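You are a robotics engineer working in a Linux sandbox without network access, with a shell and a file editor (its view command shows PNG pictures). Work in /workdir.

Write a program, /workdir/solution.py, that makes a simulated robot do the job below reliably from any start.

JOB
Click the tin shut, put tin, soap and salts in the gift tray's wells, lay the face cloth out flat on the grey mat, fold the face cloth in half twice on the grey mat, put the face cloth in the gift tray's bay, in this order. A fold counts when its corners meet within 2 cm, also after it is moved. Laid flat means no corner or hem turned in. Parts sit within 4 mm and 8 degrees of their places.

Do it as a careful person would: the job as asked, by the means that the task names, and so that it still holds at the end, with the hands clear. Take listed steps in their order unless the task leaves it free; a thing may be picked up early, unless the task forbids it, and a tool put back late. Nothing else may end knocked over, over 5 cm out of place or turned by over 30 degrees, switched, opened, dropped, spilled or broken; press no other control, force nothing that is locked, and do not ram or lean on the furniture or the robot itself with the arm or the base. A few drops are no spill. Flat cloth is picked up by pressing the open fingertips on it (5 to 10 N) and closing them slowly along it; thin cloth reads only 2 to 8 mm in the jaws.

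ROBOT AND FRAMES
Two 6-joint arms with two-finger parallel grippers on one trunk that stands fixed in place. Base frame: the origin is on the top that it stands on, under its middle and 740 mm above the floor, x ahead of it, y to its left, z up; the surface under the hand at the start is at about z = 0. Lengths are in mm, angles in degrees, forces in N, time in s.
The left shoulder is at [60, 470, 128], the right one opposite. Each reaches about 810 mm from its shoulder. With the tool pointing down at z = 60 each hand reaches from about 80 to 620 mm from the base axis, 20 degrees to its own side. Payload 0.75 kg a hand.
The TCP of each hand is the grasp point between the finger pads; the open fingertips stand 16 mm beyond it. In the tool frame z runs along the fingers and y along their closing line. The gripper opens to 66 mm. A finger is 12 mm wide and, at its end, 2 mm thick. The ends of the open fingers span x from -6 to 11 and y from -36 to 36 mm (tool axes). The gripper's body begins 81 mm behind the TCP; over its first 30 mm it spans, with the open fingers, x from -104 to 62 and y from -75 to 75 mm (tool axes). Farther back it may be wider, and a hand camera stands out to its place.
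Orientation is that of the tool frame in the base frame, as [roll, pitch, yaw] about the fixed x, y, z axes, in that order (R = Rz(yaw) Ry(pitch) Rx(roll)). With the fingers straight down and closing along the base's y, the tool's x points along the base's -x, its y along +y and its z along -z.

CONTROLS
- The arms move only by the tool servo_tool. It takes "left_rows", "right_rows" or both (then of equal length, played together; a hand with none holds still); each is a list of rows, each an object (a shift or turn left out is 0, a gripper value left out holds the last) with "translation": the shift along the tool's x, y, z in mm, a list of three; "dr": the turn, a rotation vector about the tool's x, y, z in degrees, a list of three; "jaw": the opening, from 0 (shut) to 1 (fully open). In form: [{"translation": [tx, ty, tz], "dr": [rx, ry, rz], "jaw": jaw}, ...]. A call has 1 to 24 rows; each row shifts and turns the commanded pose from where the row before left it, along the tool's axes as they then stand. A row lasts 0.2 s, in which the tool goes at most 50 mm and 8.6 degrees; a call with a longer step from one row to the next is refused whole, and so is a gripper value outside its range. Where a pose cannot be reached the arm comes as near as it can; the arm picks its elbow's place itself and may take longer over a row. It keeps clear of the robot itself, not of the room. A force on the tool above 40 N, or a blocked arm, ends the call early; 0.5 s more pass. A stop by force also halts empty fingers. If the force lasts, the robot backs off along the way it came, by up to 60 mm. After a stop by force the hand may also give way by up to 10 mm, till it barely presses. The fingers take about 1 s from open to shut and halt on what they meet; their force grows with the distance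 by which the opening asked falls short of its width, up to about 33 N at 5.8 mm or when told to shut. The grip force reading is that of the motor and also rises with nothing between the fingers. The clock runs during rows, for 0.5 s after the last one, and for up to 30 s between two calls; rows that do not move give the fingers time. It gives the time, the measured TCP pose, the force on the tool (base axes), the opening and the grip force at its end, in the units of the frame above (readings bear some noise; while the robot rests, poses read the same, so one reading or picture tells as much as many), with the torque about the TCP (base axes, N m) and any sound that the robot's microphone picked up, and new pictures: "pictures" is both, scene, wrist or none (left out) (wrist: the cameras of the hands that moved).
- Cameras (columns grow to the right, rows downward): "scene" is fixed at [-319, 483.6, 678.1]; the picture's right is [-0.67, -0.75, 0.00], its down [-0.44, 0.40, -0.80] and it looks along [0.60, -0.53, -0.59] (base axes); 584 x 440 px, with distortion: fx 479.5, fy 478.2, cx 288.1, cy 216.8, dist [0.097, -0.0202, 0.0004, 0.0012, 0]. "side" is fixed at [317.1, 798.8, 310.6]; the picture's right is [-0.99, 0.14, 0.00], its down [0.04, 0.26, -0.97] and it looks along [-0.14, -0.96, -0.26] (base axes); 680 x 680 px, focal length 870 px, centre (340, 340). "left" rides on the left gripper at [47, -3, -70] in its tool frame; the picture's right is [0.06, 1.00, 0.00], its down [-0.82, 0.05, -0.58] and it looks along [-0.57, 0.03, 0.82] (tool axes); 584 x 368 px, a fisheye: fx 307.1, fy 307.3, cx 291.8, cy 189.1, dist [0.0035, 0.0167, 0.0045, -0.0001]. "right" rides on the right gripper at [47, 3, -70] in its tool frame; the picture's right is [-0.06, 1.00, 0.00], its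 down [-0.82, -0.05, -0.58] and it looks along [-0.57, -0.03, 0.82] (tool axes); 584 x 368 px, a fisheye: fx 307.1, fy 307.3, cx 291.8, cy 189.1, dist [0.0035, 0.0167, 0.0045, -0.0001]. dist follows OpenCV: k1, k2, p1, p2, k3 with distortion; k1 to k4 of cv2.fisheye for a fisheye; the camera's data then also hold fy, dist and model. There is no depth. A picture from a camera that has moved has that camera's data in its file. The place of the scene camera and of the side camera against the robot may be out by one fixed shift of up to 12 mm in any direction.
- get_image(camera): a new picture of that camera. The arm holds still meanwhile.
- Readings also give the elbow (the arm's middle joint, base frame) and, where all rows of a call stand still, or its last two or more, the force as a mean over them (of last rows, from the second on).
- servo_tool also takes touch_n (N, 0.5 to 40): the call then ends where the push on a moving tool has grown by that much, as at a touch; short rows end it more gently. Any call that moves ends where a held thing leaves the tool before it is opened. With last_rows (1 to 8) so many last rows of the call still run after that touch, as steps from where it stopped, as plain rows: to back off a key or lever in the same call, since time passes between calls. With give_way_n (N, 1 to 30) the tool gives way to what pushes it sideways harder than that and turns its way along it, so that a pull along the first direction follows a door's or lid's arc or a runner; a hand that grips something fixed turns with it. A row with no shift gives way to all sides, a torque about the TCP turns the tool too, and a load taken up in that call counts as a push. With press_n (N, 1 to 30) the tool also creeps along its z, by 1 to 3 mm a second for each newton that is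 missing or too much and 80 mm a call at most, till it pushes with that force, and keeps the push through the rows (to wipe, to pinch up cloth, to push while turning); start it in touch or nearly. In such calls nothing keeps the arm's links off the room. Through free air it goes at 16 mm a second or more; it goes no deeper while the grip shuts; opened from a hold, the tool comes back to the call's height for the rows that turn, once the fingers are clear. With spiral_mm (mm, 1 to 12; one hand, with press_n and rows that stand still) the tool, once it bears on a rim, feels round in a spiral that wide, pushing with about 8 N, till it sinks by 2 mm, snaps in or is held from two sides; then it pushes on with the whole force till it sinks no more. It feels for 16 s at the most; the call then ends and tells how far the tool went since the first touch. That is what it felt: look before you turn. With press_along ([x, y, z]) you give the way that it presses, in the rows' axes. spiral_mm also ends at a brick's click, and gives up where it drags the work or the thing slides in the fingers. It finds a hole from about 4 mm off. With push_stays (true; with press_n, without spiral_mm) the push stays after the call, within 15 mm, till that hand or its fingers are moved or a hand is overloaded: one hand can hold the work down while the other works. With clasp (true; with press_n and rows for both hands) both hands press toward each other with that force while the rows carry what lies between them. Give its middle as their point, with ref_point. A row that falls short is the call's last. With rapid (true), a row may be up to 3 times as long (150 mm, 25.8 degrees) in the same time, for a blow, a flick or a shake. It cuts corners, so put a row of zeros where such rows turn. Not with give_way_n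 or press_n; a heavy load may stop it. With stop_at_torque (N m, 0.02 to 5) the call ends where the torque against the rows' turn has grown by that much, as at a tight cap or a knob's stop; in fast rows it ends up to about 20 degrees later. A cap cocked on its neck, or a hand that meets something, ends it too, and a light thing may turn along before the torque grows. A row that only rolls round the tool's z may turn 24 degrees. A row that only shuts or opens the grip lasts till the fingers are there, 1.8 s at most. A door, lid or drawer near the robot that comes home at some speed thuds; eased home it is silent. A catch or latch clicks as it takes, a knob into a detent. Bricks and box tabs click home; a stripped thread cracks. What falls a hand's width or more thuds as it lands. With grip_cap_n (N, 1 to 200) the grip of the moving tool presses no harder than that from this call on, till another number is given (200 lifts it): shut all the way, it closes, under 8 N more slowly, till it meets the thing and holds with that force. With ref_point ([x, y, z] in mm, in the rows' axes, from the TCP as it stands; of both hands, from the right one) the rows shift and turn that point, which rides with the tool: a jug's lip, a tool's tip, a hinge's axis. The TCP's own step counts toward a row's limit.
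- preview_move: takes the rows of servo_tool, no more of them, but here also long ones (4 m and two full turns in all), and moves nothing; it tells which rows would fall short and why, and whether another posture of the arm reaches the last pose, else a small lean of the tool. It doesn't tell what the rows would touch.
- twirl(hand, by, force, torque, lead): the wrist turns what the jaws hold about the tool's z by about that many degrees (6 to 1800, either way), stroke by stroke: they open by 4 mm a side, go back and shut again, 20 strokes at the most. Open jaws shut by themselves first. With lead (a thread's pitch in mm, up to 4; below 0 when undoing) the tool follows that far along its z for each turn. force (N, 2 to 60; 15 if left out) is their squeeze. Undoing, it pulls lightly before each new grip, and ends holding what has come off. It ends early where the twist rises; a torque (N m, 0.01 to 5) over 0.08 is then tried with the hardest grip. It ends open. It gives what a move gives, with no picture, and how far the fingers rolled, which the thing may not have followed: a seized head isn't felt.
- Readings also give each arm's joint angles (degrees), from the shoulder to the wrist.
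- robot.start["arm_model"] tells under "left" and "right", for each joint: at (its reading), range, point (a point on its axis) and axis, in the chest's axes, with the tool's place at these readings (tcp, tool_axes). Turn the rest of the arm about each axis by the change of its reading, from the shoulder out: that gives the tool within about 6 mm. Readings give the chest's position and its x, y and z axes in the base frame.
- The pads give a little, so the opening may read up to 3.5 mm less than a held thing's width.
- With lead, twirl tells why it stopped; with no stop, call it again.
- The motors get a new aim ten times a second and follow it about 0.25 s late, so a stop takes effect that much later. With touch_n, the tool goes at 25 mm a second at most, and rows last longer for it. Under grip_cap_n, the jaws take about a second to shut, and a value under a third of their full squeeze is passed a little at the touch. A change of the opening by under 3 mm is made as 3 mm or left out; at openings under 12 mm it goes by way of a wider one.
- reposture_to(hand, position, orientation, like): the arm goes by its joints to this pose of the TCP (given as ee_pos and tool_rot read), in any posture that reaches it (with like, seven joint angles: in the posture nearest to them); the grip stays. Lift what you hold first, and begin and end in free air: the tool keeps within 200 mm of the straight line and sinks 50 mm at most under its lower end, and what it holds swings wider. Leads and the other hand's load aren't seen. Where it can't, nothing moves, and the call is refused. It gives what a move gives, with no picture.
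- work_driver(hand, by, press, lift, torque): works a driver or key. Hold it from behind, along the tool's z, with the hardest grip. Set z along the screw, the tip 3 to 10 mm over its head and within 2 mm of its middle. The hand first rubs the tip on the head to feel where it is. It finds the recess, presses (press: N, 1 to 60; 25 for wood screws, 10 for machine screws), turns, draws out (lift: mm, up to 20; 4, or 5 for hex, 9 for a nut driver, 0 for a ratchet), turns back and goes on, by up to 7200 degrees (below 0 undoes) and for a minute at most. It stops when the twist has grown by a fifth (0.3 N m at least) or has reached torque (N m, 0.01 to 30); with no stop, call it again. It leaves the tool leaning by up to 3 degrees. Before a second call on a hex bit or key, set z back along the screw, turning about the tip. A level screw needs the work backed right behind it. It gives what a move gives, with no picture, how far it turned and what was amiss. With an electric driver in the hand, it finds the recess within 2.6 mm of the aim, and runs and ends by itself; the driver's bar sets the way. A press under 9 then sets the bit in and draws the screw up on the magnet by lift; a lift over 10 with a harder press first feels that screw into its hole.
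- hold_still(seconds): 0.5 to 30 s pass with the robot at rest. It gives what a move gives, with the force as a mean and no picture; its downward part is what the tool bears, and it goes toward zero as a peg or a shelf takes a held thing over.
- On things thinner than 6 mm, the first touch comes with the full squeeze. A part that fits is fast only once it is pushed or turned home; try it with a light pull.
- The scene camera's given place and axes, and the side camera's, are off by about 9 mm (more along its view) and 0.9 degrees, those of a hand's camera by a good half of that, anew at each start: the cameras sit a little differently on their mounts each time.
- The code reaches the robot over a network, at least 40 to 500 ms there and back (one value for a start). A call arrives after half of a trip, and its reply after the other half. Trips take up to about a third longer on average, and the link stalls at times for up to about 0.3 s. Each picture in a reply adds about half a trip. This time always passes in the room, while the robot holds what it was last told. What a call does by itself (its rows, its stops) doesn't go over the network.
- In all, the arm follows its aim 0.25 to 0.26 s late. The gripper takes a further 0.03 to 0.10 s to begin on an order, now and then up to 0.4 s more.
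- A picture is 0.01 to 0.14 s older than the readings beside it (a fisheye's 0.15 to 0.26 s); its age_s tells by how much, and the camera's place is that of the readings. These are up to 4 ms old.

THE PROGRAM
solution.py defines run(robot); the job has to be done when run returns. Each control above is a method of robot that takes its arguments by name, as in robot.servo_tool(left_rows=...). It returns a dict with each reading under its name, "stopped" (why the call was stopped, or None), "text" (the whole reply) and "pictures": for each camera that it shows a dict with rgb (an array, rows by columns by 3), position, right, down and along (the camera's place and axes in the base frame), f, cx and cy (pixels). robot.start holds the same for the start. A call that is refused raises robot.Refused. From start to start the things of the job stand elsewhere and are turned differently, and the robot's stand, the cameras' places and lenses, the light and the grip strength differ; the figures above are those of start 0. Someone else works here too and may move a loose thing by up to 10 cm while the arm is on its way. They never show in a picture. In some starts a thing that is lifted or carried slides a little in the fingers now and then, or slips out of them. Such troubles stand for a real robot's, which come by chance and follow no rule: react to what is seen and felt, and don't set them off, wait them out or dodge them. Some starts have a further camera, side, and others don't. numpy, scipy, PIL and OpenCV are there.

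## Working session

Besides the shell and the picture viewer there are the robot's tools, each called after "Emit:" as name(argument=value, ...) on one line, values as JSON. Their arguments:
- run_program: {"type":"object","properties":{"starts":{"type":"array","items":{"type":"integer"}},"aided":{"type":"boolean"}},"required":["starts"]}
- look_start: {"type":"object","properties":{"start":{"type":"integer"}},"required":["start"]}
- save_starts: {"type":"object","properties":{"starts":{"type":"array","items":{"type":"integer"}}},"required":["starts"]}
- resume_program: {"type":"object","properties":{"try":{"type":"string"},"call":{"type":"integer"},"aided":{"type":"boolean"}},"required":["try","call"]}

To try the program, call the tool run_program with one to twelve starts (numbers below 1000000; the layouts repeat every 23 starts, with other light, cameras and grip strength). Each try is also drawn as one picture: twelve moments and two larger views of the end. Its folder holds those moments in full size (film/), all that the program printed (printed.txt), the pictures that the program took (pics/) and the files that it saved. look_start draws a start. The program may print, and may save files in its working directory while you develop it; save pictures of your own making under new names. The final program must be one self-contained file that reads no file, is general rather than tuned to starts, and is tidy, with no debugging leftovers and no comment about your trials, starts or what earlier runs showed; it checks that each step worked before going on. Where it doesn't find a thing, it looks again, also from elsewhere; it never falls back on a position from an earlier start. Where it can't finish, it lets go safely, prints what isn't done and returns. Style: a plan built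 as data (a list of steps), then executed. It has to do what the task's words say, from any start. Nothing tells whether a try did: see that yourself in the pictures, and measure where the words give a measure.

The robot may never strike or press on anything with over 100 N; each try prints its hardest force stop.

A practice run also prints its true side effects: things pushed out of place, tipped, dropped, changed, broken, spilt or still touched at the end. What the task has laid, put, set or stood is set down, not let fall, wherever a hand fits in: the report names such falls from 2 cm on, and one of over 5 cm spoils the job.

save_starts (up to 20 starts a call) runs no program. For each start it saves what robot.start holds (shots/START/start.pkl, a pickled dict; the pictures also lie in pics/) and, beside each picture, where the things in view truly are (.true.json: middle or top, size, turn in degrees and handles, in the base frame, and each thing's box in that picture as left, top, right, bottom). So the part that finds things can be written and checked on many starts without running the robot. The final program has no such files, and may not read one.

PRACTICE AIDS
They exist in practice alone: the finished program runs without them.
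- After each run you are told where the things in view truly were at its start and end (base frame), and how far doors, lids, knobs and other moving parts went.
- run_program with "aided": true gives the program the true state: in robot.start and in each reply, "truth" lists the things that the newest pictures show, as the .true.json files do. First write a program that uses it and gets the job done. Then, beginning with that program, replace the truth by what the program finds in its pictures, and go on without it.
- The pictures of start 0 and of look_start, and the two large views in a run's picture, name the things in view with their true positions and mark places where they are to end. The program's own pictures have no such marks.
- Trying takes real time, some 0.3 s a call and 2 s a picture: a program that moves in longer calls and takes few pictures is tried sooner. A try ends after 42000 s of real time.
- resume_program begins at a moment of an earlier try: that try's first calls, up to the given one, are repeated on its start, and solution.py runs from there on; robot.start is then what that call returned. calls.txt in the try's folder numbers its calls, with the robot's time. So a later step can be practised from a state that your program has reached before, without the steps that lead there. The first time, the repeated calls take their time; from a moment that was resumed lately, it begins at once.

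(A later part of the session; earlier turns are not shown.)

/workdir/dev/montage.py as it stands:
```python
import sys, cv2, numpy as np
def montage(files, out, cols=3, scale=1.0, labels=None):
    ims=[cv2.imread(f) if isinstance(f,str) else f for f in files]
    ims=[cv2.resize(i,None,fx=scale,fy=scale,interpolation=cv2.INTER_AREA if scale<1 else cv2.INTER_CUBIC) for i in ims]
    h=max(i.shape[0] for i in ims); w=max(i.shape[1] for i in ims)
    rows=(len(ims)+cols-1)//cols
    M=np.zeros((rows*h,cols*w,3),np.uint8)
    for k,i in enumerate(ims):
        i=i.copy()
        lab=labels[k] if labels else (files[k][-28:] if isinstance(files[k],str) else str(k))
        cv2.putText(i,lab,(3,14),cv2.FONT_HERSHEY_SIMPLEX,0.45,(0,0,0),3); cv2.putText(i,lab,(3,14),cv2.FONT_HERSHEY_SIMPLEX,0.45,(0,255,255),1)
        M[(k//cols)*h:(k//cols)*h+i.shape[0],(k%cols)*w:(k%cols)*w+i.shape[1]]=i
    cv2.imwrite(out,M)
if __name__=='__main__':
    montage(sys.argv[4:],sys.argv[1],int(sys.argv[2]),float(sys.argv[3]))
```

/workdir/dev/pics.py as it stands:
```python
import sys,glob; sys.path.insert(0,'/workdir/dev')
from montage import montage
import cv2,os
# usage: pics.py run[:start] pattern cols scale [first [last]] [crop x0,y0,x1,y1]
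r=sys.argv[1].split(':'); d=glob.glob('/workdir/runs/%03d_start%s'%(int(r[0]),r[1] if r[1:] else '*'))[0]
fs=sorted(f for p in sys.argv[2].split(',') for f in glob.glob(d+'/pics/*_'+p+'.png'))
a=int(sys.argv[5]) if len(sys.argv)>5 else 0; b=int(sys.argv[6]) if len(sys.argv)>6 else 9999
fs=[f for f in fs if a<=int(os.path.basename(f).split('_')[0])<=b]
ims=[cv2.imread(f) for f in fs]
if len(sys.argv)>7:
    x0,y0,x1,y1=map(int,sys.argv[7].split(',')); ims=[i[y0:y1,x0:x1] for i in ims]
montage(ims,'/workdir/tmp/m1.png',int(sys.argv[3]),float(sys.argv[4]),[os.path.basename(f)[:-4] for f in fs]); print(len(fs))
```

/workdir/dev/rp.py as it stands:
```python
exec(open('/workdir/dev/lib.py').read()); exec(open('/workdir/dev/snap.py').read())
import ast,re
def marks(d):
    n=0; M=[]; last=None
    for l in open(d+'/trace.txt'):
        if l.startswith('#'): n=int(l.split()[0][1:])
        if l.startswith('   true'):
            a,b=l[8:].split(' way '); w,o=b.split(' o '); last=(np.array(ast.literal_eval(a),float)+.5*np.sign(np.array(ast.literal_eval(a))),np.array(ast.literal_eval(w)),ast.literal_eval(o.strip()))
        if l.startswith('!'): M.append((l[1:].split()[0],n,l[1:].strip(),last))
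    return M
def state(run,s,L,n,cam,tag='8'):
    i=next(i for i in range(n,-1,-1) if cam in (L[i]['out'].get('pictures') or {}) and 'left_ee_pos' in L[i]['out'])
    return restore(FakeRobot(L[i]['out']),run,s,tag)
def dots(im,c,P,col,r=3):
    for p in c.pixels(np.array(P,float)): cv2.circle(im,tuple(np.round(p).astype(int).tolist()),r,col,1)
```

Emit:
run_program(starts=[163,189,190,192,194,197,199,185,191,200,202,195], aided=true)

```text
start 163: the program ran to its end; ended at 475 s after 210 calls; force stops 1, the hardest at 47 N; side effects: none; picture: runs/066_start163/film.png
truly, at the start (base frame, mm): scrub tin middle [237.0, 244.0, 23.0], turned 31.0 degrees; soap bar middle [369.0, 215.0, 20.0], turned 23.0 degrees; bath salt tube middle [322.0, 298.0, 37.0], turned 31.0 degrees; tin lid middle [289.0, 162.0, 12.0], turned 31.0 degrees; face cloth middle [350.0, -419.0, 20.0], its own corners [[304.0, -480.0, 3.0], [398.0, -448.0, 3.0], [419.0, -292.0, 3.0], [246.0, -448.0, 4.0]], 35% lying open; grey mat top [185.0, -110.0, 0.0], turned 90.0 degrees; gift tray's bay top [307.0, 225.0, 6.0], turned 31.0 degrees; gift tray middle [286.0, 260.0, 12.0], turned 31.0 degrees
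truly, at the end (base frame, mm): scrub tin middle [174.0, 316.0, 29.0], turned 28.0 degrees; soap bar middle [238.0, 354.0, 28.0], turned 32.0 degrees; bath salt tube middle [295.0, 390.0, 37.0], turned 31.0 degrees; tin lid middle [174.0, 316.0, 44.0], turned 31.0 degrees; face cloth middle [312.0, 218.0, 20.0], its own corners [[249.0, 252.0, 33.0], [231.0, 262.0, 24.0], [216.0, 251.0, 17.0], [220.0, 240.0, 15.0]], 26% lying open; grey mat top [185.0, -110.0, 0.0], turned 90.0 degrees; gift tray's bay top [307.0, 225.0, 6.0], turned 31.0 degrees; gift tray middle [286.0, 260.0, 12.0], turned 31.0 degrees; cotton bud pot middle [675.0, -380.0, 48.0], turned -75.0 degrees
wall 1396 s |

start 189: the program ran to its end; ended at 500 s after 197 calls; force stops 0; side effects: none; picture: runs/066_start189/film.png
truly, at the start (base frame, mm): scrub tin middle [288.0, 172.0, 23.0], turned 105.0 degrees; soap bar middle [354.0, 290.0, 20.0], turned 97.0 degrees; bath salt tube middle [261.0, 268.0, 37.0], turned 105.0 degrees; tin lid middle [381.0, 198.0, 12.0], turned 105.0 degrees; face cloth middle [271.0, -333.0, 21.0], its own corners [[260.0, -407.0, 5.0], [327.0, -338.0, 3.0], [285.0, -192.0, 3.0], [178.0, -399.0, 5.0]], 35% lying open; grey mat top [185.0, -60.0, 0.0], turned 90.0 degrees; gift tray's bay top [327.0, 233.0, 6.0], turned 105.0 degrees; gift tray middle [287.0, 223.0, 12.0], turned 105.0 degrees; cotton bud pot middle [675.0, -330.0, 48.0], turned -75.0 degrees
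truly, at the end (base frame, mm): scrub tin middle [201.0, 132.0, 29.0], turned 100.0 degrees; soap bar middle [181.0, 202.0, 28.0], turned 104.0 degrees; bath salt tube middle [165.0, 271.0, 37.0], turned 101.0 degrees; tin lid middle [201.0, 132.0, 44.0], turned 105.0 degrees; face cloth middle [319.0, 222.0, 19.0], its own corners [[248.0, 278.0, 30.0], [244.0, 290.0, 22.0], [242.0, 277.0, 17.0], [252.0, 270.0, 9.0]], 27% lying open; grey mat top [185.0, -60.0, 0.0], turned 90.0 degrees; gift tray's bay top [327.0, 233.0, 6.0], turned 105.0 degrees; gift tray middle [287.0, 223.0, 12.0], turned 105.0 degrees; jar candle middle [665.0, -450.0, 45.0], turned -100.0 degrees; cotton bud pot middle [675.0, -330.0, 48.0], turned -75.0 degrees
wall 1452 s |

start 190: the program ran to its end; ended at 607 s after 253 calls; force stops 0; side effects: none; picture: runs/066_start190/film.png
truly, at the start (base frame, mm): scrub tin middle [285.0, 184.0, 23.0], turned -173.0 degrees; soap bar middle [176.0, 264.0, 20.0], turned 179.0 degrees; bath salt tube middle [186.0, 169.0, 37.0], turned -173.0 degrees; tin lid middle [270.0, 280.0, 12.0], turned -173.0 degrees; face cloth middle [277.0, -406.0, 22.0], its own corners [[248.0, -476.0, 6.0], [328.0, -418.0, 3.0], [301.0, -267.0, 3.0], [179.0, -457.0, 4.0]], 33% lying open; grey mat top [185.0, -110.0, 0.0], turned 90.0 degrees; gift tray's bay top [229.0, 230.0, 6.0], turned -173.0 degrees; gift tray middle [234.0, 189.0, 12.0], turned -173.0 degrees; cotton bud pot middle [675.0, -380.0, 48.0], turned -75.0 degrees
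truly, at the end (base frame, mm): scrub tin middle [316.0, 93.0, 29.0], turned -176.0 degrees; soap bar middle [240.0, 83.0, 28.0], turned -172.0 degrees; bath salt tube middle [172.0, 74.0, 37.0], turned -171.0 degrees; tin lid middle [316.0, 93.0, 44.0], turned -169.0 degrees; face cloth middle [231.0, 219.0, 18.0], its own corners [[179.0, 290.0, 30.0], [170.0, 294.0, 23.0], [167.0, 292.0, 17.0], [170.0, 281.0, 11.0]], 25% lying open; grey mat top [185.0, -110.0, 0.0], turned 90.0 degrees; gift tray's bay top [229.0, 230.0, 6.0], turned -173.0 degrees; gift tray middle [234.0, 189.0, 12.0], turned -173.0 degrees; cotton bud pot middle [675.0, -380.0, 48.0], turned -75.0 degrees; jar candle middle [665.0, -500.0, 45.0], turned -100.0 degrees
wall 1665 s |

start 192: the program ran to its end; ended at 482 s after 216 calls; force stops 1, the hardest at 47 N; side effects: none; picture: runs/066_start192/film.png
truly, at the start (base frame, mm): scrub tin middle [213.0, 35.0, 23.0], turned 41.0 degrees; soap bar middle [349.0, 29.0, 20.0], turned 33.0 degrees; bath salt tube middle [287.0, 102.0, 37.0], turned 41.0 degrees; tin lid middle [279.0, -37.0, 12.0], turned 41.0 degrees; face cloth middle [294.0, -451.0, 21.0], its own corners [[263.0, -521.0, 5.0], [346.0, -465.0, 3.0], [330.0, -313.0, 3.0], [199.0, -499.0, 6.0]], 34% lying open; grey mat top [185.0, -160.0, 0.0], turned 90.0 degrees; gift tray's bay top [286.0, 28.0, 6.0], turned 41.0 degrees; gift tray middle [259.0, 59.0, 12.0], turned 41.0 degrees; cotton bud pot middle [675.0, -430.0, 48.0], turned -75.0 degrees; jar candle middle [665.0, -550.0, 45.0], turned -100.0 degrees
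truly, at the end (base frame, mm): scrub tin middle [142.0, 100.0, 29.0], turned 30.0 degrees; soap bar middle [202.0, 146.0, 28.0], turned 39.0 degrees; bath salt tube middle [255.0, 190.0, 37.0], turned 29.0 degrees; tin lid middle [142.0, 100.0, 44.0], turned 31.0 degrees; face cloth middle [302.0, 11.0, 22.0], its own corners [[214.0, 32.0, 34.0], [210.0, 41.0, 24.0], [211.0, 33.0, 21.0], [223.0, 19.0, 9.0]], 26% lying open; grey mat top [185.0, -160.0, 0.0], turned 90.0 degrees; gift tray's bay top [287.0, 27.0, 6.0], turned 39.0 degrees; gift tray middle [261.0, 59.0, 12.0], turned 39.0 degrees; cotton bud pot middle [675.0, -430.0, 48.0], turned -75.0 degrees
wall 1392 s |

start 194: the program ran to its end; ended at 410 s after 185 calls; force stops 0; side effects: none; picture: runs/066_start194/film.png
truly, at the start (base frame, mm): scrub tin middle [221.0, 225.0, 23.0], turned -8.0 degrees; soap bar middle [304.0, 118.0, 20.0], turned -16.0 degrees; bath salt tube middle [320.0, 213.0, 37.0], turned -8.0 degrees; tin lid middle [209.0, 129.0, 12.0], turned -8.0 degrees; face cloth middle [302.0, -391.0, 21.0], its own corners [[282.0, -464.0, 8.0], [356.0, -397.0, 3.0], [315.0, -250.0, 3.0], [216.0, -455.0, 5.0]], 33% lying open; grey mat top [185.0, -110.0, 0.0], turned 90.0 degrees; gift tray's bay top [263.0, 166.0, 6.0], turned -8.0 degrees; gift tray middle [269.0, 206.0, 12.0], turned -8.0 degrees
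truly, at the end (base frame, mm): scrub tin middle [218.0, 321.0, 29.0], turned -11.0 degrees; soap bar middle [291.0, 310.0, 28.0], turned -8.0 degrees; bath salt tube middle [359.0, 300.0, 37.0], turned -8.0 degrees; tin lid middle [218.0, 321.0, 44.0], turned -8.0 degrees; face cloth middle [264.0, 165.0, 20.0], its own corners [[221.0, 240.0, 29.0], [221.0, 249.0, 23.0], [221.0, 247.0, 16.0], [208.0, 239.0, 10.0]], 26% lying open; grey mat top [185.0, -110.0, 0.0], turned 90.0 degrees; gift tray's bay top [263.0, 166.0, 6.0], turned -8.0 degrees; gift tray middle [269.0, 206.0, 12.0], turned -8.0 degrees; cotton bud pot middle [675.0, -380.0, 48.0], turned -75.0 degrees; jar candle middle [665.0, -500.0, 45.0], turned -100.0 degrees
wall 1338 s |

start 197: the program ran to its end; ended at 467 s after 196 calls; force stops 0; side effects: none; picture: runs/066_start197/film.png
truly, at the start (base frame, mm): scrub tin middle [195.0, 180.0, 23.0], turned 39.0 degrees; soap bar middle [330.0, 170.0, 20.0], turned 31.0 degrees; bath salt tube middle [271.0, 246.0, 37.0], turned 39.0 degrees; tin lid middle [258.0, 107.0, 12.0], turned 39.0 degrees; face cloth middle [306.0, -483.0, 23.0], its own corners [[293.0, -555.0, 7.0], [358.0, -481.0, 3.0], [296.0, -343.0, 3.0], [228.0, -554.0, 4.0]], 32% lying open; grey mat top [185.0, -210.0, 0.0], turned 90.0 degrees; gift tray's bay top [267.0, 171.0, 6.0], turned 39.0 degrees; gift tray middle [241.0, 203.0, 12.0], turned 39.0 degrees; cotton bud pot middle [675.0, -480.0, 48.0], turned -75.0 degrees
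truly, at the end (base frame, mm): scrub tin middle [121.0, 242.0, 29.0], turned 34.0 degrees; soap bar middle [179.0, 288.0, 28.0], turned 40.0 degrees; bath salt tube middle [232.0, 333.0, 37.0], turned 38.0 degrees; tin lid middle [121.0, 242.0, 44.0], turned 39.0 degrees; face cloth middle [276.0, 156.0, 18.0], its own corners [[199.0, 192.0, 25.0], [184.0, 194.0, 15.0], [185.0, 180.0, 11.0], [193.0, 172.0, 9.0]], 27% lying open; grey mat top [185.0, -210.0, 0.0], turned 90.0 degrees; gift tray's bay top [267.0, 171.0, 6.0], turned 39.0 degrees; gift tray middle [241.0, 203.0, 12.0], turned 39.0 degrees; cotton bud pot middle [675.0, -480.0, 48.0], turned -75.0 degrees
wall 1411 s |

start 199: the program ran to its end; ended at 470 s after 167 calls; force stops 0; side effects: none; picture: runs/066_start199/film.png
truly, at the start (base frame, mm): scrub tin middle [225.0, 52.0, 23.0], turned 45.0 degrees; soap bar middle [361.0, 55.0, 20.0], turned 37.0 degrees; bath salt tube middle [295.0, 124.0, 37.0], turned 45.0 degrees; tin lid middle [295.0, -15.0, 12.0], turned 45.0 degrees; face cloth middle [323.0, -411.0, 21.0], its own corners [[309.0, -487.0, 7.0], [379.0, -418.0, 3.0], [335.0, -269.0, 3.0], [246.0, -479.0, 4.0]], 34% lying open; grey mat top [185.0, -110.0, 0.0], turned 90.0 degrees; gift tray's bay top [298.0, 50.0, 6.0], turned 45.0 degrees; gift tray middle [269.0, 79.0, 12.0], turned 45.0 degrees
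truly, at the end (base frame, mm): scrub tin middle [147.0, 104.0, 29.0], turned 44.0 degrees; soap bar middle [199.0, 157.0, 28.0], turned 45.0 degrees; bath salt tube middle [253.0, 234.0, 36.0], turned 175.0 degrees; tin lid middle [147.0, 104.0, 44.0], turned 45.0 degrees; face cloth middle [323.0, -411.0, 21.0], its own corners [[309.0, -487.0, 7.0], [379.0, -418.0, 3.0], [335.0, -269.0, 3.0], [246.0, -479.0, 4.0]], 34% lying open; grey mat top [185.0, -110.0, 0.0], turned 90.0 degrees; gift tray's bay top [298.0, 49.0, 6.0], turned 45.0 degrees; gift tray middle [269.0, 78.0, 12.0], turned 45.0 degrees; cotton bud pot middle [675.0, -380.0, 48.0], turned -75.0 degrees; jar candle middle [665.0, -500.0, 45.0], turned -100.0 degrees
wall 904 s |

start 185: the program ran to its end; ended at 480 s after 201 calls; force stops 0; side effects: none; picture: runs/066_start185/film.png
truly, at the start (base frame, mm): scrub tin middle [242.0, 86.0, 23.0], turned 88.0 degrees; soap bar middle [340.0, 181.0, 20.0], turned 80.0 degrees; bath salt tube middle [244.0, 186.0, 37.0], turned 88.0 degrees; tin lid middle [339.0, 85.0, 12.0], turned 88.0 degrees; face cloth middle [306.0, -437.0, 22.0], its own corners [[272.0, -508.0, 3.0], [355.0, -454.0, 3.0], [352.0, -302.0, 3.0], [208.0, -481.0, 4.0]], 33% lying open; grey mat top [185.0, -110.0, 0.0], turned 90.0 degrees; gift tray's bay top [297.0, 134.0, 6.0], turned 88.0 degrees; gift tray middle [256.0, 136.0, 12.0], turned 88.0 degrees; cotton bud pot middle [675.0, -380.0, 48.0], turned -75.0 degrees
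truly, at the end (base frame, mm): scrub tin middle [147.0, 72.0, 29.0], turned 81.0 degrees; soap bar middle [150.0, 147.0, 28.0], turned 88.0 degrees; bath salt tube middle [152.0, 216.0, 37.0], turned 87.0 degrees; tin lid middle [147.0, 72.0, 44.0], turned 88.0 degrees; face cloth middle [295.0, 121.0, 19.0], its own corners [[254.0, 201.0, 28.0], [254.0, 211.0, 20.0], [240.0, 199.0, 18.0], [245.0, 192.0, 11.0]], 27% lying open; grey mat top [185.0, -110.0, 0.0], turned 90.0 degrees; gift tray's bay top [297.0, 134.0, 6.0], turned 88.0 degrees; gift tray middle [256.0, 136.0, 12.0], turned 88.0 degrees; cotton bud pot middle [675.0, -380.0, 48.0], turned -75.0 degrees; jar candle middle [665.0, -500.0, 45.0], turned -100.0 degrees
wall 1416 s |

start 191: the program ran to its end; ended at 415 s after 186 calls; force stops 0; side effects: none; picture: runs/066_start191/film.png
truly, at the start (base frame, mm): scrub tin middle [304.0, 177.0, 23.0], turned -175.0 degrees; soap bar middle [198.0, 263.0, 20.0], turned 177.0 degrees; bath salt tube middle [204.0, 167.0, 37.0], turned -175.0 degrees; tin lid middle [294.0, 274.0, 12.0], turned -175.0 degrees; face cloth middle [316.0, -575.0, 21.0], its own corners [[284.0, -648.0, 5.0], [366.0, -592.0, 3.0], [358.0, -439.0, 3.0], [211.0, -613.0, 5.0]], 34% lying open; grey mat top [185.0, -210.0, 0.0], turned 90.0 degrees; gift tray's bay top [250.0, 226.0, 6.0], turned -175.0 degrees; gift tray middle [253.0, 185.0, 12.0], turned -175.0 degrees
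truly, at the end (base frame, mm): scrub tin middle [329.0, 86.0, 29.0], turned 179.0 degrees; soap bar middle [256.0, 80.0, 28.0], turned -175.0 degrees; bath salt tube middle [186.0, 73.0, 37.0], turned -175.0 degrees; tin lid middle [329.0, 86.0, 44.0], turned -176.0 degrees; face cloth middle [254.0, 220.0, 22.0], its own corners [[201.0, 280.0, 39.0], [205.0, 297.0, 30.0], [201.0, 299.0, 23.0], [191.0, 280.0, 11.0]], 24% lying open; grey mat top [185.0, -210.0, 0.0], turned 90.0 degrees; gift tray's bay top [250.0, 226.0, 6.0], turned -175.0 degrees; gift tray middle [253.0, 185.0, 12.0], turned -175.0 degrees; cotton bud pot middle [675.0, -480.0, 48.0], turned -75.0 degrees
wall 1237 s |

start 200: the program ran to its end; ended at 471 s after 185 calls; force stops 0; side effects: none; picture: runs/066_start200/film.png
truly, at the start (base frame, mm): scrub tin middle [281.0, 268.0, 23.0], turned -102.0 degrees; soap bar middle [169.0, 191.0, 20.0], turned -110.0 degrees; bath salt tube middle [263.0, 169.0, 37.0], turned -102.0 degrees; tin lid middle [185.0, 285.0, 12.0], turned -102.0 degrees; face cloth middle [328.0, -442.0, 23.0], its own corners [[316.0, -513.0, 3.0], [380.0, -440.0, 3.0], [316.0, -302.0, 3.0], [244.0, -512.0, 4.0]], 32% lying open; grey mat top [185.0, -110.0, 0.0], turned 90.0 degrees; gift tray's bay top [219.0, 229.0, 6.0], turned -102.0 degrees; gift tray middle [259.0, 221.0, 12.0], turned -102.0 degrees
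truly, at the end (base frame, mm): scrub tin middle [377.0, 265.0, 29.0], turned -102.0 degrees; soap bar middle [362.0, 193.0, 28.0], turned -102.0 degrees; bath salt tube middle [347.0, 125.0, 37.0], turned -101.0 degrees; tin lid middle [377.0, 265.0, 44.0], turned -101.0 degrees; face cloth middle [212.0, 217.0, 19.0], its own corners [[172.0, 292.0, 35.0], [174.0, 309.0, 23.0], [171.0, 306.0, 18.0], [181.0, 299.0, 9.0]], 26% lying open; grey mat top [185.0, -110.0, 0.0], turned 90.0 degrees; gift tray's bay top [219.0, 229.0, 6.0], turned -102.0 degrees; gift tray middle [259.0, 221.0, 12.0], turned -102.0 degrees; cotton bud pot middle [675.0, -380.0, 48.0], turned -75.0 degrees
wall 1431 s |

start 202: the program ran to its end; ended at 395 s after 182 calls; force stops 0; side effects: none; picture: runs/066_start202/film.png
truly, at the start (base frame, mm): scrub tin middle [299.0, 141.0, 23.0], turned 91.0 degrees; soap bar middle [391.0, 241.0, 20.0], turned 83.0 degrees; bath salt tube middle [295.0, 241.0, 37.0], turned 91.0 degrees; tin lid middle [396.0, 145.0, 12.0], turned 91.0 degrees; face cloth middle [273.0, -495.0, 21.0], its own corners [[248.0, -567.0, 7.0], [328.0, -507.0, 3.0], [301.0, -355.0, 3.0], [182.0, -551.0, 6.0]], 34% lying open; grey mat top [185.0, -160.0, 0.0], turned 90.0 degrees; gift tray's bay top [351.0, 192.0, 6.0], turned 91.0 degrees; gift tray middle [310.0, 191.0, 12.0], turned 91.0 degrees; cotton bud pot middle [675.0, -430.0, 48.0], turned -75.0 degrees
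truly, at the end (base frame, mm): scrub tin middle [206.0, 121.0, 29.0], turned 88.0 degrees; soap bar middle [204.0, 196.0, 28.0], turned 91.0 degrees; bath salt tube middle [203.0, 265.0, 37.0], turned 97.0 degrees; tin lid middle [206.0, 121.0, 44.0], turned 92.0 degrees; face cloth middle [353.0, 190.0, 21.0], its own corners [[295.0, 258.0, 28.0], [290.0, 264.0, 20.0], [291.0, 257.0, 15.0], [287.0, 246.0, 13.0]], 25% lying open; grey mat top [185.0, -160.0, 0.0], turned 90.0 degrees; gift tray's bay top [351.0, 192.0, 6.0], turned 91.0 degrees; gift tray middle [310.0, 191.0, 12.0], turned 91.0 degrees; cotton bud pot middle [675.0, -430.0, 48.0], turned -75.0 degrees
wall 1255 s |

start 195: the program ran to its end; ended at 456 s after 202 calls; force stops 0; side effects: none; picture: runs/066_start195/film.png
truly, at the start (base frame, mm): scrub tin middle [231.0, 211.0, 23.0], turned -39.0 degrees; soap bar middle [249.0, 76.0, 20.0], turned -47.0 degrees; bath salt tube middle [311.0, 150.0, 37.0], turned -39.0 degrees; tin lid middle [172.0, 134.0, 12.0], turned -39.0 degrees; face cloth middle [285.0, -480.0, 23.0], its own corners [[284.0, -554.0, 6.0], [335.0, -471.0, 3.0], [251.0, -342.0, 3.0], [225.0, -563.0, 4.0]], 31% lying open; grey mat top [185.0, -210.0, 0.0], turned 90.0 degrees; gift tray's bay top [237.0, 138.0, 6.0], turned -39.0 degrees; gift tray middle [263.0, 170.0, 12.0], turned -39.0 degrees
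truly, at the end (base frame, mm): scrub tin middle [276.0, 295.0, 29.0], turned -38.0 degrees; soap bar middle [332.0, 249.0, 28.0], turned -38.0 degrees; bath salt tube middle [388.0, 207.0, 37.0], turned -37.0 degrees; tin lid middle [276.0, 295.0, 44.0], turned -32.0 degrees; face cloth middle [236.0, 139.0, 21.0], its own corners [[240.0, 220.0, 29.0], [249.0, 230.0, 23.0], [247.0, 229.0, 16.0], [232.0, 232.0, 15.0]], 26% lying open; grey mat top [185.0, -210.0, 0.0], turned 90.0 degrees; gift tray's bay top [237.0, 138.0, 6.0], turned -38.0 degrees; gift tray middle [263.0, 170.0, 12.0], turned -38.0 degrees
wall 1342 s |
```

```bash
cd /workdir; T=free python3 dev/t48.py 66; python3 dev/t60.py 66; python3 dev/t61.py 66 2>&1 | grep -v Warn; grep '^!' runs/066_start199/trace.txt; for s in 163 192; do grep -n -i 'force' runs/066_start$s/trace.txt | cut -c1-230 | head -5; done
```

```text
start variant         | fold1 R(s,x) L(s,x) | max c0-c1 | c2-c3 | mov-lie  z0 || bay max ...
163                 |  7   7   4  -4 || 36: -22  11 |  4   3 | -8  25 z30 || 33: -18  10 | 12   3 | -2  24 z33 could not put the face cloth in the bay: the folded face cloth is not where it was
185                 |  8   7   4  -7 || 23: -11   3 |  5   6 |  9  14 z21 || 21: -10   1 |  7  -5 | 10  11 z28
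189                 |  6   6   2  -8 || 18: -12   2 |  4   7 |  6  10 z21 || 22: -13   0 |  9  -8 | 11   2 z30
190                 | 13  13   9 -15 || 26:  -8   0 | 10  13 |  2  18 z27 || 13:  -5   9 | 11  -1 |  5   7 z30
191                 |  9   4   6 -15 || 34: -25  -2 |  6  14 |-10  22 z20 || 22: -16  -6 | 18  12 | -2   6 z39
192                 |  9   5   5 -11 || 23: -11  -8 |  7   9 |  3  12 z19 || 26: -10  -2 | 17   0 | 12   4 z34
194                 | 10   6   6 -10 || 13:  -9   2 |  7   9 |  1   6 z21 || 16:  -9   1 | 10  12 |  2   6 z29
195                 |  7   0   1 -13 || 18: -16  -3 |  2  13 | -4   9 z22 || 17: -13  -1 |  7  14 | -1   8 z29
197                 | 10   7   2 -14 || 19: -15   2 |  4  12 |  0  10 z22 || 24: -11  10 | 11  -1 | 11  14 z25
199                 |                could not put the salts in their well: the salts did not go into the well
200                 |  5  -1   1  -9 || 20: -19   1 |  3   8 | -3  12 z23 || 17: -17   1 |  5 -11 | -3  -3 z35
202                 |  8  10   7 -10 || 17:  -8   8 |  8   8 |  6   8 z21 || 18:  -6   4 | 11   4 | 10   4 z28
  run start   dep   ins  d1al  d1ac   gap     z  c0al  c0ac   c0z  c1al  c1ac   c1z  draw  lean etilt split   dac     p     t    z0
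   66   163    10    51     7    -7    10     5     6    17    12   -16    17    32    10    40    16   -29     4    -8    25    30
   66   194    21    45    10    -7     8     5    -5    23    20   -12    12    22    49    45    16   -19    -4     1     6    22
   66   202    21    49     7   -11     8     4    -8    23    18   -15    13    18    10    40    16   -15    -2     6     8    22
   66   192    20    56     9    -5     8     4   -16    25     8   -20    18    10    36    45    12   -20   -13     3    11    20
   66   200    17    58     5     1     9     4     4    17    20     0     6    32    10    40    16   -24     2    -3    13    24
   66   185    20    41     8    -7     7     5    -7    20    18    -9     9    22    50    45    16   -19    -4     9    13    22
   66   189    15    46     6    -6     7     4   -14    18     4   -14    14    10    50    35    12   -18    -4     6    10    22
   66   190    14    36    13   -13     9     6    -7    10    12    -6     6    34    50    45    12   -21   -13     2    17    28
   66   197    15    52     9    -7     8     6    -9    15    24    -5     9    38    17    45     4   -24    -6     1    10    22
   66   191    20    49     9    -4     9     4    -6    22    28     0    15    50    12    45    12   -34    -5   -10    22    20
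   66   195    13    58     7    -0     7     4    -6    19    26     6     9    38    19    45     4   -23    -3    -4     9    22
 66.0 190.7  17.0  49.2   8.0  -6.0   8.2   4.6  -6.2  19.0  17.0  -8.2  11.6  27.9  28.5  42.7  12.4 -22.3  -4.4   0.3  13.2  23.0
  0.0   9.9   3.6   6.6   2.0   3.9   1.0   0.8   6.3   4.0   7.3   7.8   3.9  12.1  17.5   3.3   4.3   5.1   5.0   5.6   5.6   3.1
  c /= stddev[:, None]
  c /= stddev[None, :]
  run start    sR    sL    xR    xL  dnsR  dnsL  dnxR  dnxL  draw  tltL  tltR   etL   etR   flL   flR seenX   syL   syR  near   far nearAp   shL   shR   inL   inR    zL    zR   ang
   66   200     5     2     1     9    13    -4    64    63    31     4     8     8     8    42    46   nan    -3   nan    -0    -1    -2     3     6    20    21    14    14     0
   66   195     7     1    -0    13    12    -9    61    60    32    20     0     4     8    44    43    -2     4     2     1     1     1     5     8    18    20    14    20    -0
   66   189     6     3    -6     8     8    -4    61    63    36     4     8     8     8    42    44     1     6     2     0    -1     4     3     3    25    19    14    16     2
   66   163     7     4    -6     4     9    -2    56    61    49     8     8     8     8    40    41     6     6     2    -2    -0     6     7     6    23    18    14    14    -2
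   66   197     9     2    -7    14    15    -8    58    63    56    16     0     4     8    44    40     7    10    16    -6    -1     1    11    18    24    19    12    10     3
   66   185     8     4    -7     7    13     0    56    58    35     4     8     4     8    39    40     3     6    11    -6    -4    -0    11    10    25    23    18    16    -0
   66   192     9     5    -5    11    11     3    63    61    34     8     4     4     8    41    44    -8     1     2    -4    -3    -5     9     9    20    21    14    16     0
   66   191     9     6    -4    15    11    -1    62    60    35    16     0     4     8    43    42    -2     5    10    -3    -1    -1     9    12    17    24    14    16     1
   66   202     8     7   -10    10    12    -5    50    58    35     8     4     4     8    39    39     7     5    13    -0     4     8     3     3    22    23    10    12    -0
   66   194    10     6    -6    10    12    -4    54    63    36     4     8     4     8    42    41     8     7    10     0     2     8     3     4    23    24    16    14     0
   66   190    13     8   -13    15    15    -2    53    58    36     8     4     4     8    39    40    -2    -4    -2     4     3     0    -4    -6    25    20    12    14    -0
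  nan  0.03  0.93  0.93 -0.80  0.43  0.37  0.44 -0.59 -0.49 -0.01 -0.08 -0.15 -0.59   nan -0.50 -0.62   nan -0.21   nan  0.27  0.42  0.12 -0.34 -0.43  0.18  0.36 -0.32 -0.20 -0.17
 66.0 190.7   8.3   4.4  -5.7  10.6  12.0  -3.1  58.0  60.7  37.7   9.1   4.7   5.1   8.0  41.4  41.7   nan   3.9   nan  -1.5  -0.1   1.6   5.4   6.6  21.9  21.3  13.8  15.0   0.3
  0.0   9.9   2.0   2.1   3.8   3.4   2.1   3.2   4.4   2.0   7.3   5.4   3.3   1.8   0.0   1.7   2.4   nan   3.9   nan   3.0   2.3   4.1   4.4   5.9   2.7   1.9   1.8   2.3   1.0
! V 0
!  sits the tin 0.98 [-0.9 -0.5  1.1] -0.0
!  sits the soap 0.97 [-0.7  0.7  1.8] 0.2
! again the salts
! again the salts
! again the salts
! again the salts
! again the salts
! again the salts
! could not put the salts in their well: the salts did not go into the well
! not done: put the salts in their well; make room on the mat; lay the face cloth out flat; fold the face cloth in half; fold the face cloth in half again; put the face cloth in the bay; have the gift tray where it stood; have the face cloth still folded
274:#154 t358.2 w891 R [ 200.6 -260.8   19.4] F[ 0. -0.  0.] g47.0/0  stops so far: 1, the hardest at 47 N | stopped in row 8 (right hand): the force on the tool passed its limit at 47 N (the readings are from after the stop); the
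271:#155 t359.6 w811 R [ 204.4 -270.5   19.4] F[-1.  1.  2.] g31.1/1  stops so far: 1, the hardest at 47 N | stopped in row 8 (right hand): the force on the tool passed its limit at 47 N (the readings are from after the stop); the
```

```bash
cd /workdir; sed -n '/sits the soap/,$p' runs/066_start199/trace.txt | cut -c1-150 | head -75; python3 dev/pics.py 66:199 left 6 0.5 60 130
```

```text
!  sits the soap 0.97 [-0.7  0.7  1.8] 0.2
#71 t176.8 w312 L [300.9 162.4 109.7] F[-0.  0.  3.] g65.9/0 ['left'] 
   tray 170 0.98 [-0.   0.8]
   spot the salts 0.95 [49.3 13.4  6. ]
#72 t178.6 w315 L [299.3 125.3  93. ] F[-4.  6. -0.] g65.9/0 ['left'] 
   tray 150 0.87 [-0.1 -0.4]
   spot the salts 0.94 [49.5 13.7  6. ]
#73 t180.5 w318 L [299.6 124.5  58. ] F[0. 0. 2.] g44.9/0  
#74 t181.6 w320 L [299.3 124.6  51.3] F[ 1. -1.  4.] g44.9/0  
#75 t182.7 w321 L [299.7 124.3  47.2] F[ 2. -1.  3.] g44.9/0  
#76 t184.6 w326 L [298.9 124.7  45.1] F[-2.  4.  3.] g23.8/21 ['left'] 
   in jaws 0.95 [ 0.5  0.1 -3. ] 23.8
#77 t187.6 w333 L [252.8 209.5  76.4] F[ 4. -6. -2.] g23.8/21 ['left'] 
   in jaws 0.96 [ 0.  -0.1  2. ] 23.8
   tray 77 0.78 [-0.3  0.4]
#78 t189.1 w336 L [252.1 209.5  74.4] F[ 0. -0.  1.] g23.8/21  
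#79 t190.1 w339 L [252.2 209.5  70.9] F[-2.  1.  1.] g23.8/20  
#80 t191.2 w341 L [252.6 209.   67.5] F[-2.  0.  2.] g23.8/21  
#81 t196.3 w351 L [254.4 206.2  62.4] F[ 5. -7.  2.] g23.8/21  
   felt [ 1.9 -3.  -2.7 -0.3  0.4 -0.6] [ 4.8 -6.8  1.5]
#82 t197.6 w356 L [252.2 207.7  52.7] F[-5.  6. 20.] g23.8/21  
   down [ -1.3   0.2 -12.4   0.3   0.1  -0.2] [-5.4  6.5 20.4]
#83 t199.7 w361 L [254.5 209.1  72.1] F[ 5. -6. -2.] g23.8/21 ['left'] 
   in jaws 0.16 [-1.7  0.5  0.4] 23.8
#84 t201.3 w364 L [253.4 211.  110.5] F[ 1. -0. -5.] g65.9/0  
! again the salts
#85 t205.6 w371 L [234.3  58.2 162. ] F[-4.  9. -4.] g65.9/0 ['left'] 
   tray 198 0.92 [ 0.7 -1.1]
   spot the salts 0.41 [ 83.1 112.4  24. ]
#86 t210.5 w379 L [339.8 113.2 162.7] F[-5.  5. -2.] g65.9/0 ['left'] 
   tray 205 0.93 [-0.1  0.7]
   spot the salts 0.34 [ 77.5 114.9  24. ]
#87 t216.4 w386 L [315.8  30.5 209.8] F[-1.  3.  0.] g65.9/0  
#88 t219.3 w391 L [300.4  -0.4 227.2] F[-5. 10. -4.] g65.9/0 ['left'] 
   tray 210 0.94 [ 0.9 -1. ]
   spot the salts 0.92 [ 80.9 114.3  24. ]
#89 t225.1 w399 L [258.9 223.7 137.8] F[ 4. -7.  0.] g65.9/0  
#90 t226.7 w402 L [253.9 253.5 127.1] F[ 4. -6.  1.] g65.9/0 ['left'] 
   tray 115 0.71 [-0.6  2. ]
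   spot the salts 0.56 [ 82.6 115.3  24. ]
#91 t228.5 w406 L [251.3 222.1 111.2] F[-3.  4.  0.] g65.9/0 ['left'] 
   tray 153 0.88 [-0.4 -0.5]
   spot the salts 0.57 [ 82.8 116.5  24. ]
#92 t230.4 w409 L [250.4 221.6  75.4] F[0. 0. 3.] g44.9/0  
#93 t231.5 w410 L [250.3 221.7  70.3] F[ 1. -0.  4.] g44.9/0  
#94 t232.6 w412 L [249.7 221.1  64.9] F[ 1. -1.  4.] g44.9/0  
#95 t234.5 w417 L [250.  220.9  65.4] F[-1.  2.  7.] g0.0/17 ['left'] 
   in jaws 0.57 [ 11.    0.3 -15. ] 0.0
#96 t236.1 w427 L [249.9 221.3  64.5] F[-0. -0.  1.] g37.1/0  
#97 t237.4 w433 L [250.5 222.1 109.9] F[ 0. -0. -4.] g37.1/0  
! again the salts
#98 t241.7 w441 L [236.   59.7 161.2] F[-2.  8. -3.] g65.9/0 ['left'] 
   tray 197 0.97 [ 0.7 -1.2]
   spot the salts 0.40 [ 81.6 113.8  24. ]
#99 t246.7 w449 L [341.2 111.7 162.9] F[-4.  7. -1.] g65.9/0 ['left'] 
   tray 204 0.98 [-0.6  0.7]
   spot the salts 0.42 [ 77.2 117.1  24. ]
#100 t252.6 w456 L [315.4  31.6 209.9] F[-5.  9. -3.] g65.9/0  
#101 t255.5 w461 L [300.5  -1.2 227.1] F[-5. 10. -5.] g65.9/0 ['left'] 
   tray 205 0.98 [ 0.8 -0.8]
   spot the salts 0.72 [ 80.5 115.1  24. ]
#102 t261.4 w469 L [337.5  18.3 230.4] F[ 1. -1.  2.] g65.9/0  
#103 t266.0 w476 L [357.3  42.1 223.7] F[ 3. -5. -1.] g65.9/0 ['left'] 
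   tray 187 0.94 [0.3 0.5]
   spot the salts 0.00 [ 80.1 114.7  24. ]
#104 t271.6 w491 L [255.1 148.5 290.5] F[ 5. -9.  5.] g65.9/0 ['left'] 
   tray 255 0.98 [-0.6 -0.1]
   spot the salts 0.58 [ 79.  114.3  24. ]
#105 t276.6 w500 L [302.5  62.  306.1] F[-3.  5. -2.] g65.9/0 ['left'] 
   tray 236 0.98 [ 0.2 -0.6]
   spot the salts 0.60 [ 79.7 113.9  24. ]
#106 t282.5 w509 L [251.9 253.2 128.8] F[ 4. -5.  2.] g65.9/0  
#107 t283.8 w512 L [251.9 253.5 127.3] F[ 1. -0.  4.] g65.9/0 ['left'] 
   tray 108 0.65 [-0.4  2.5]
   spot the salts 0.64 [ 88.9 121.6  24. ]
22
```

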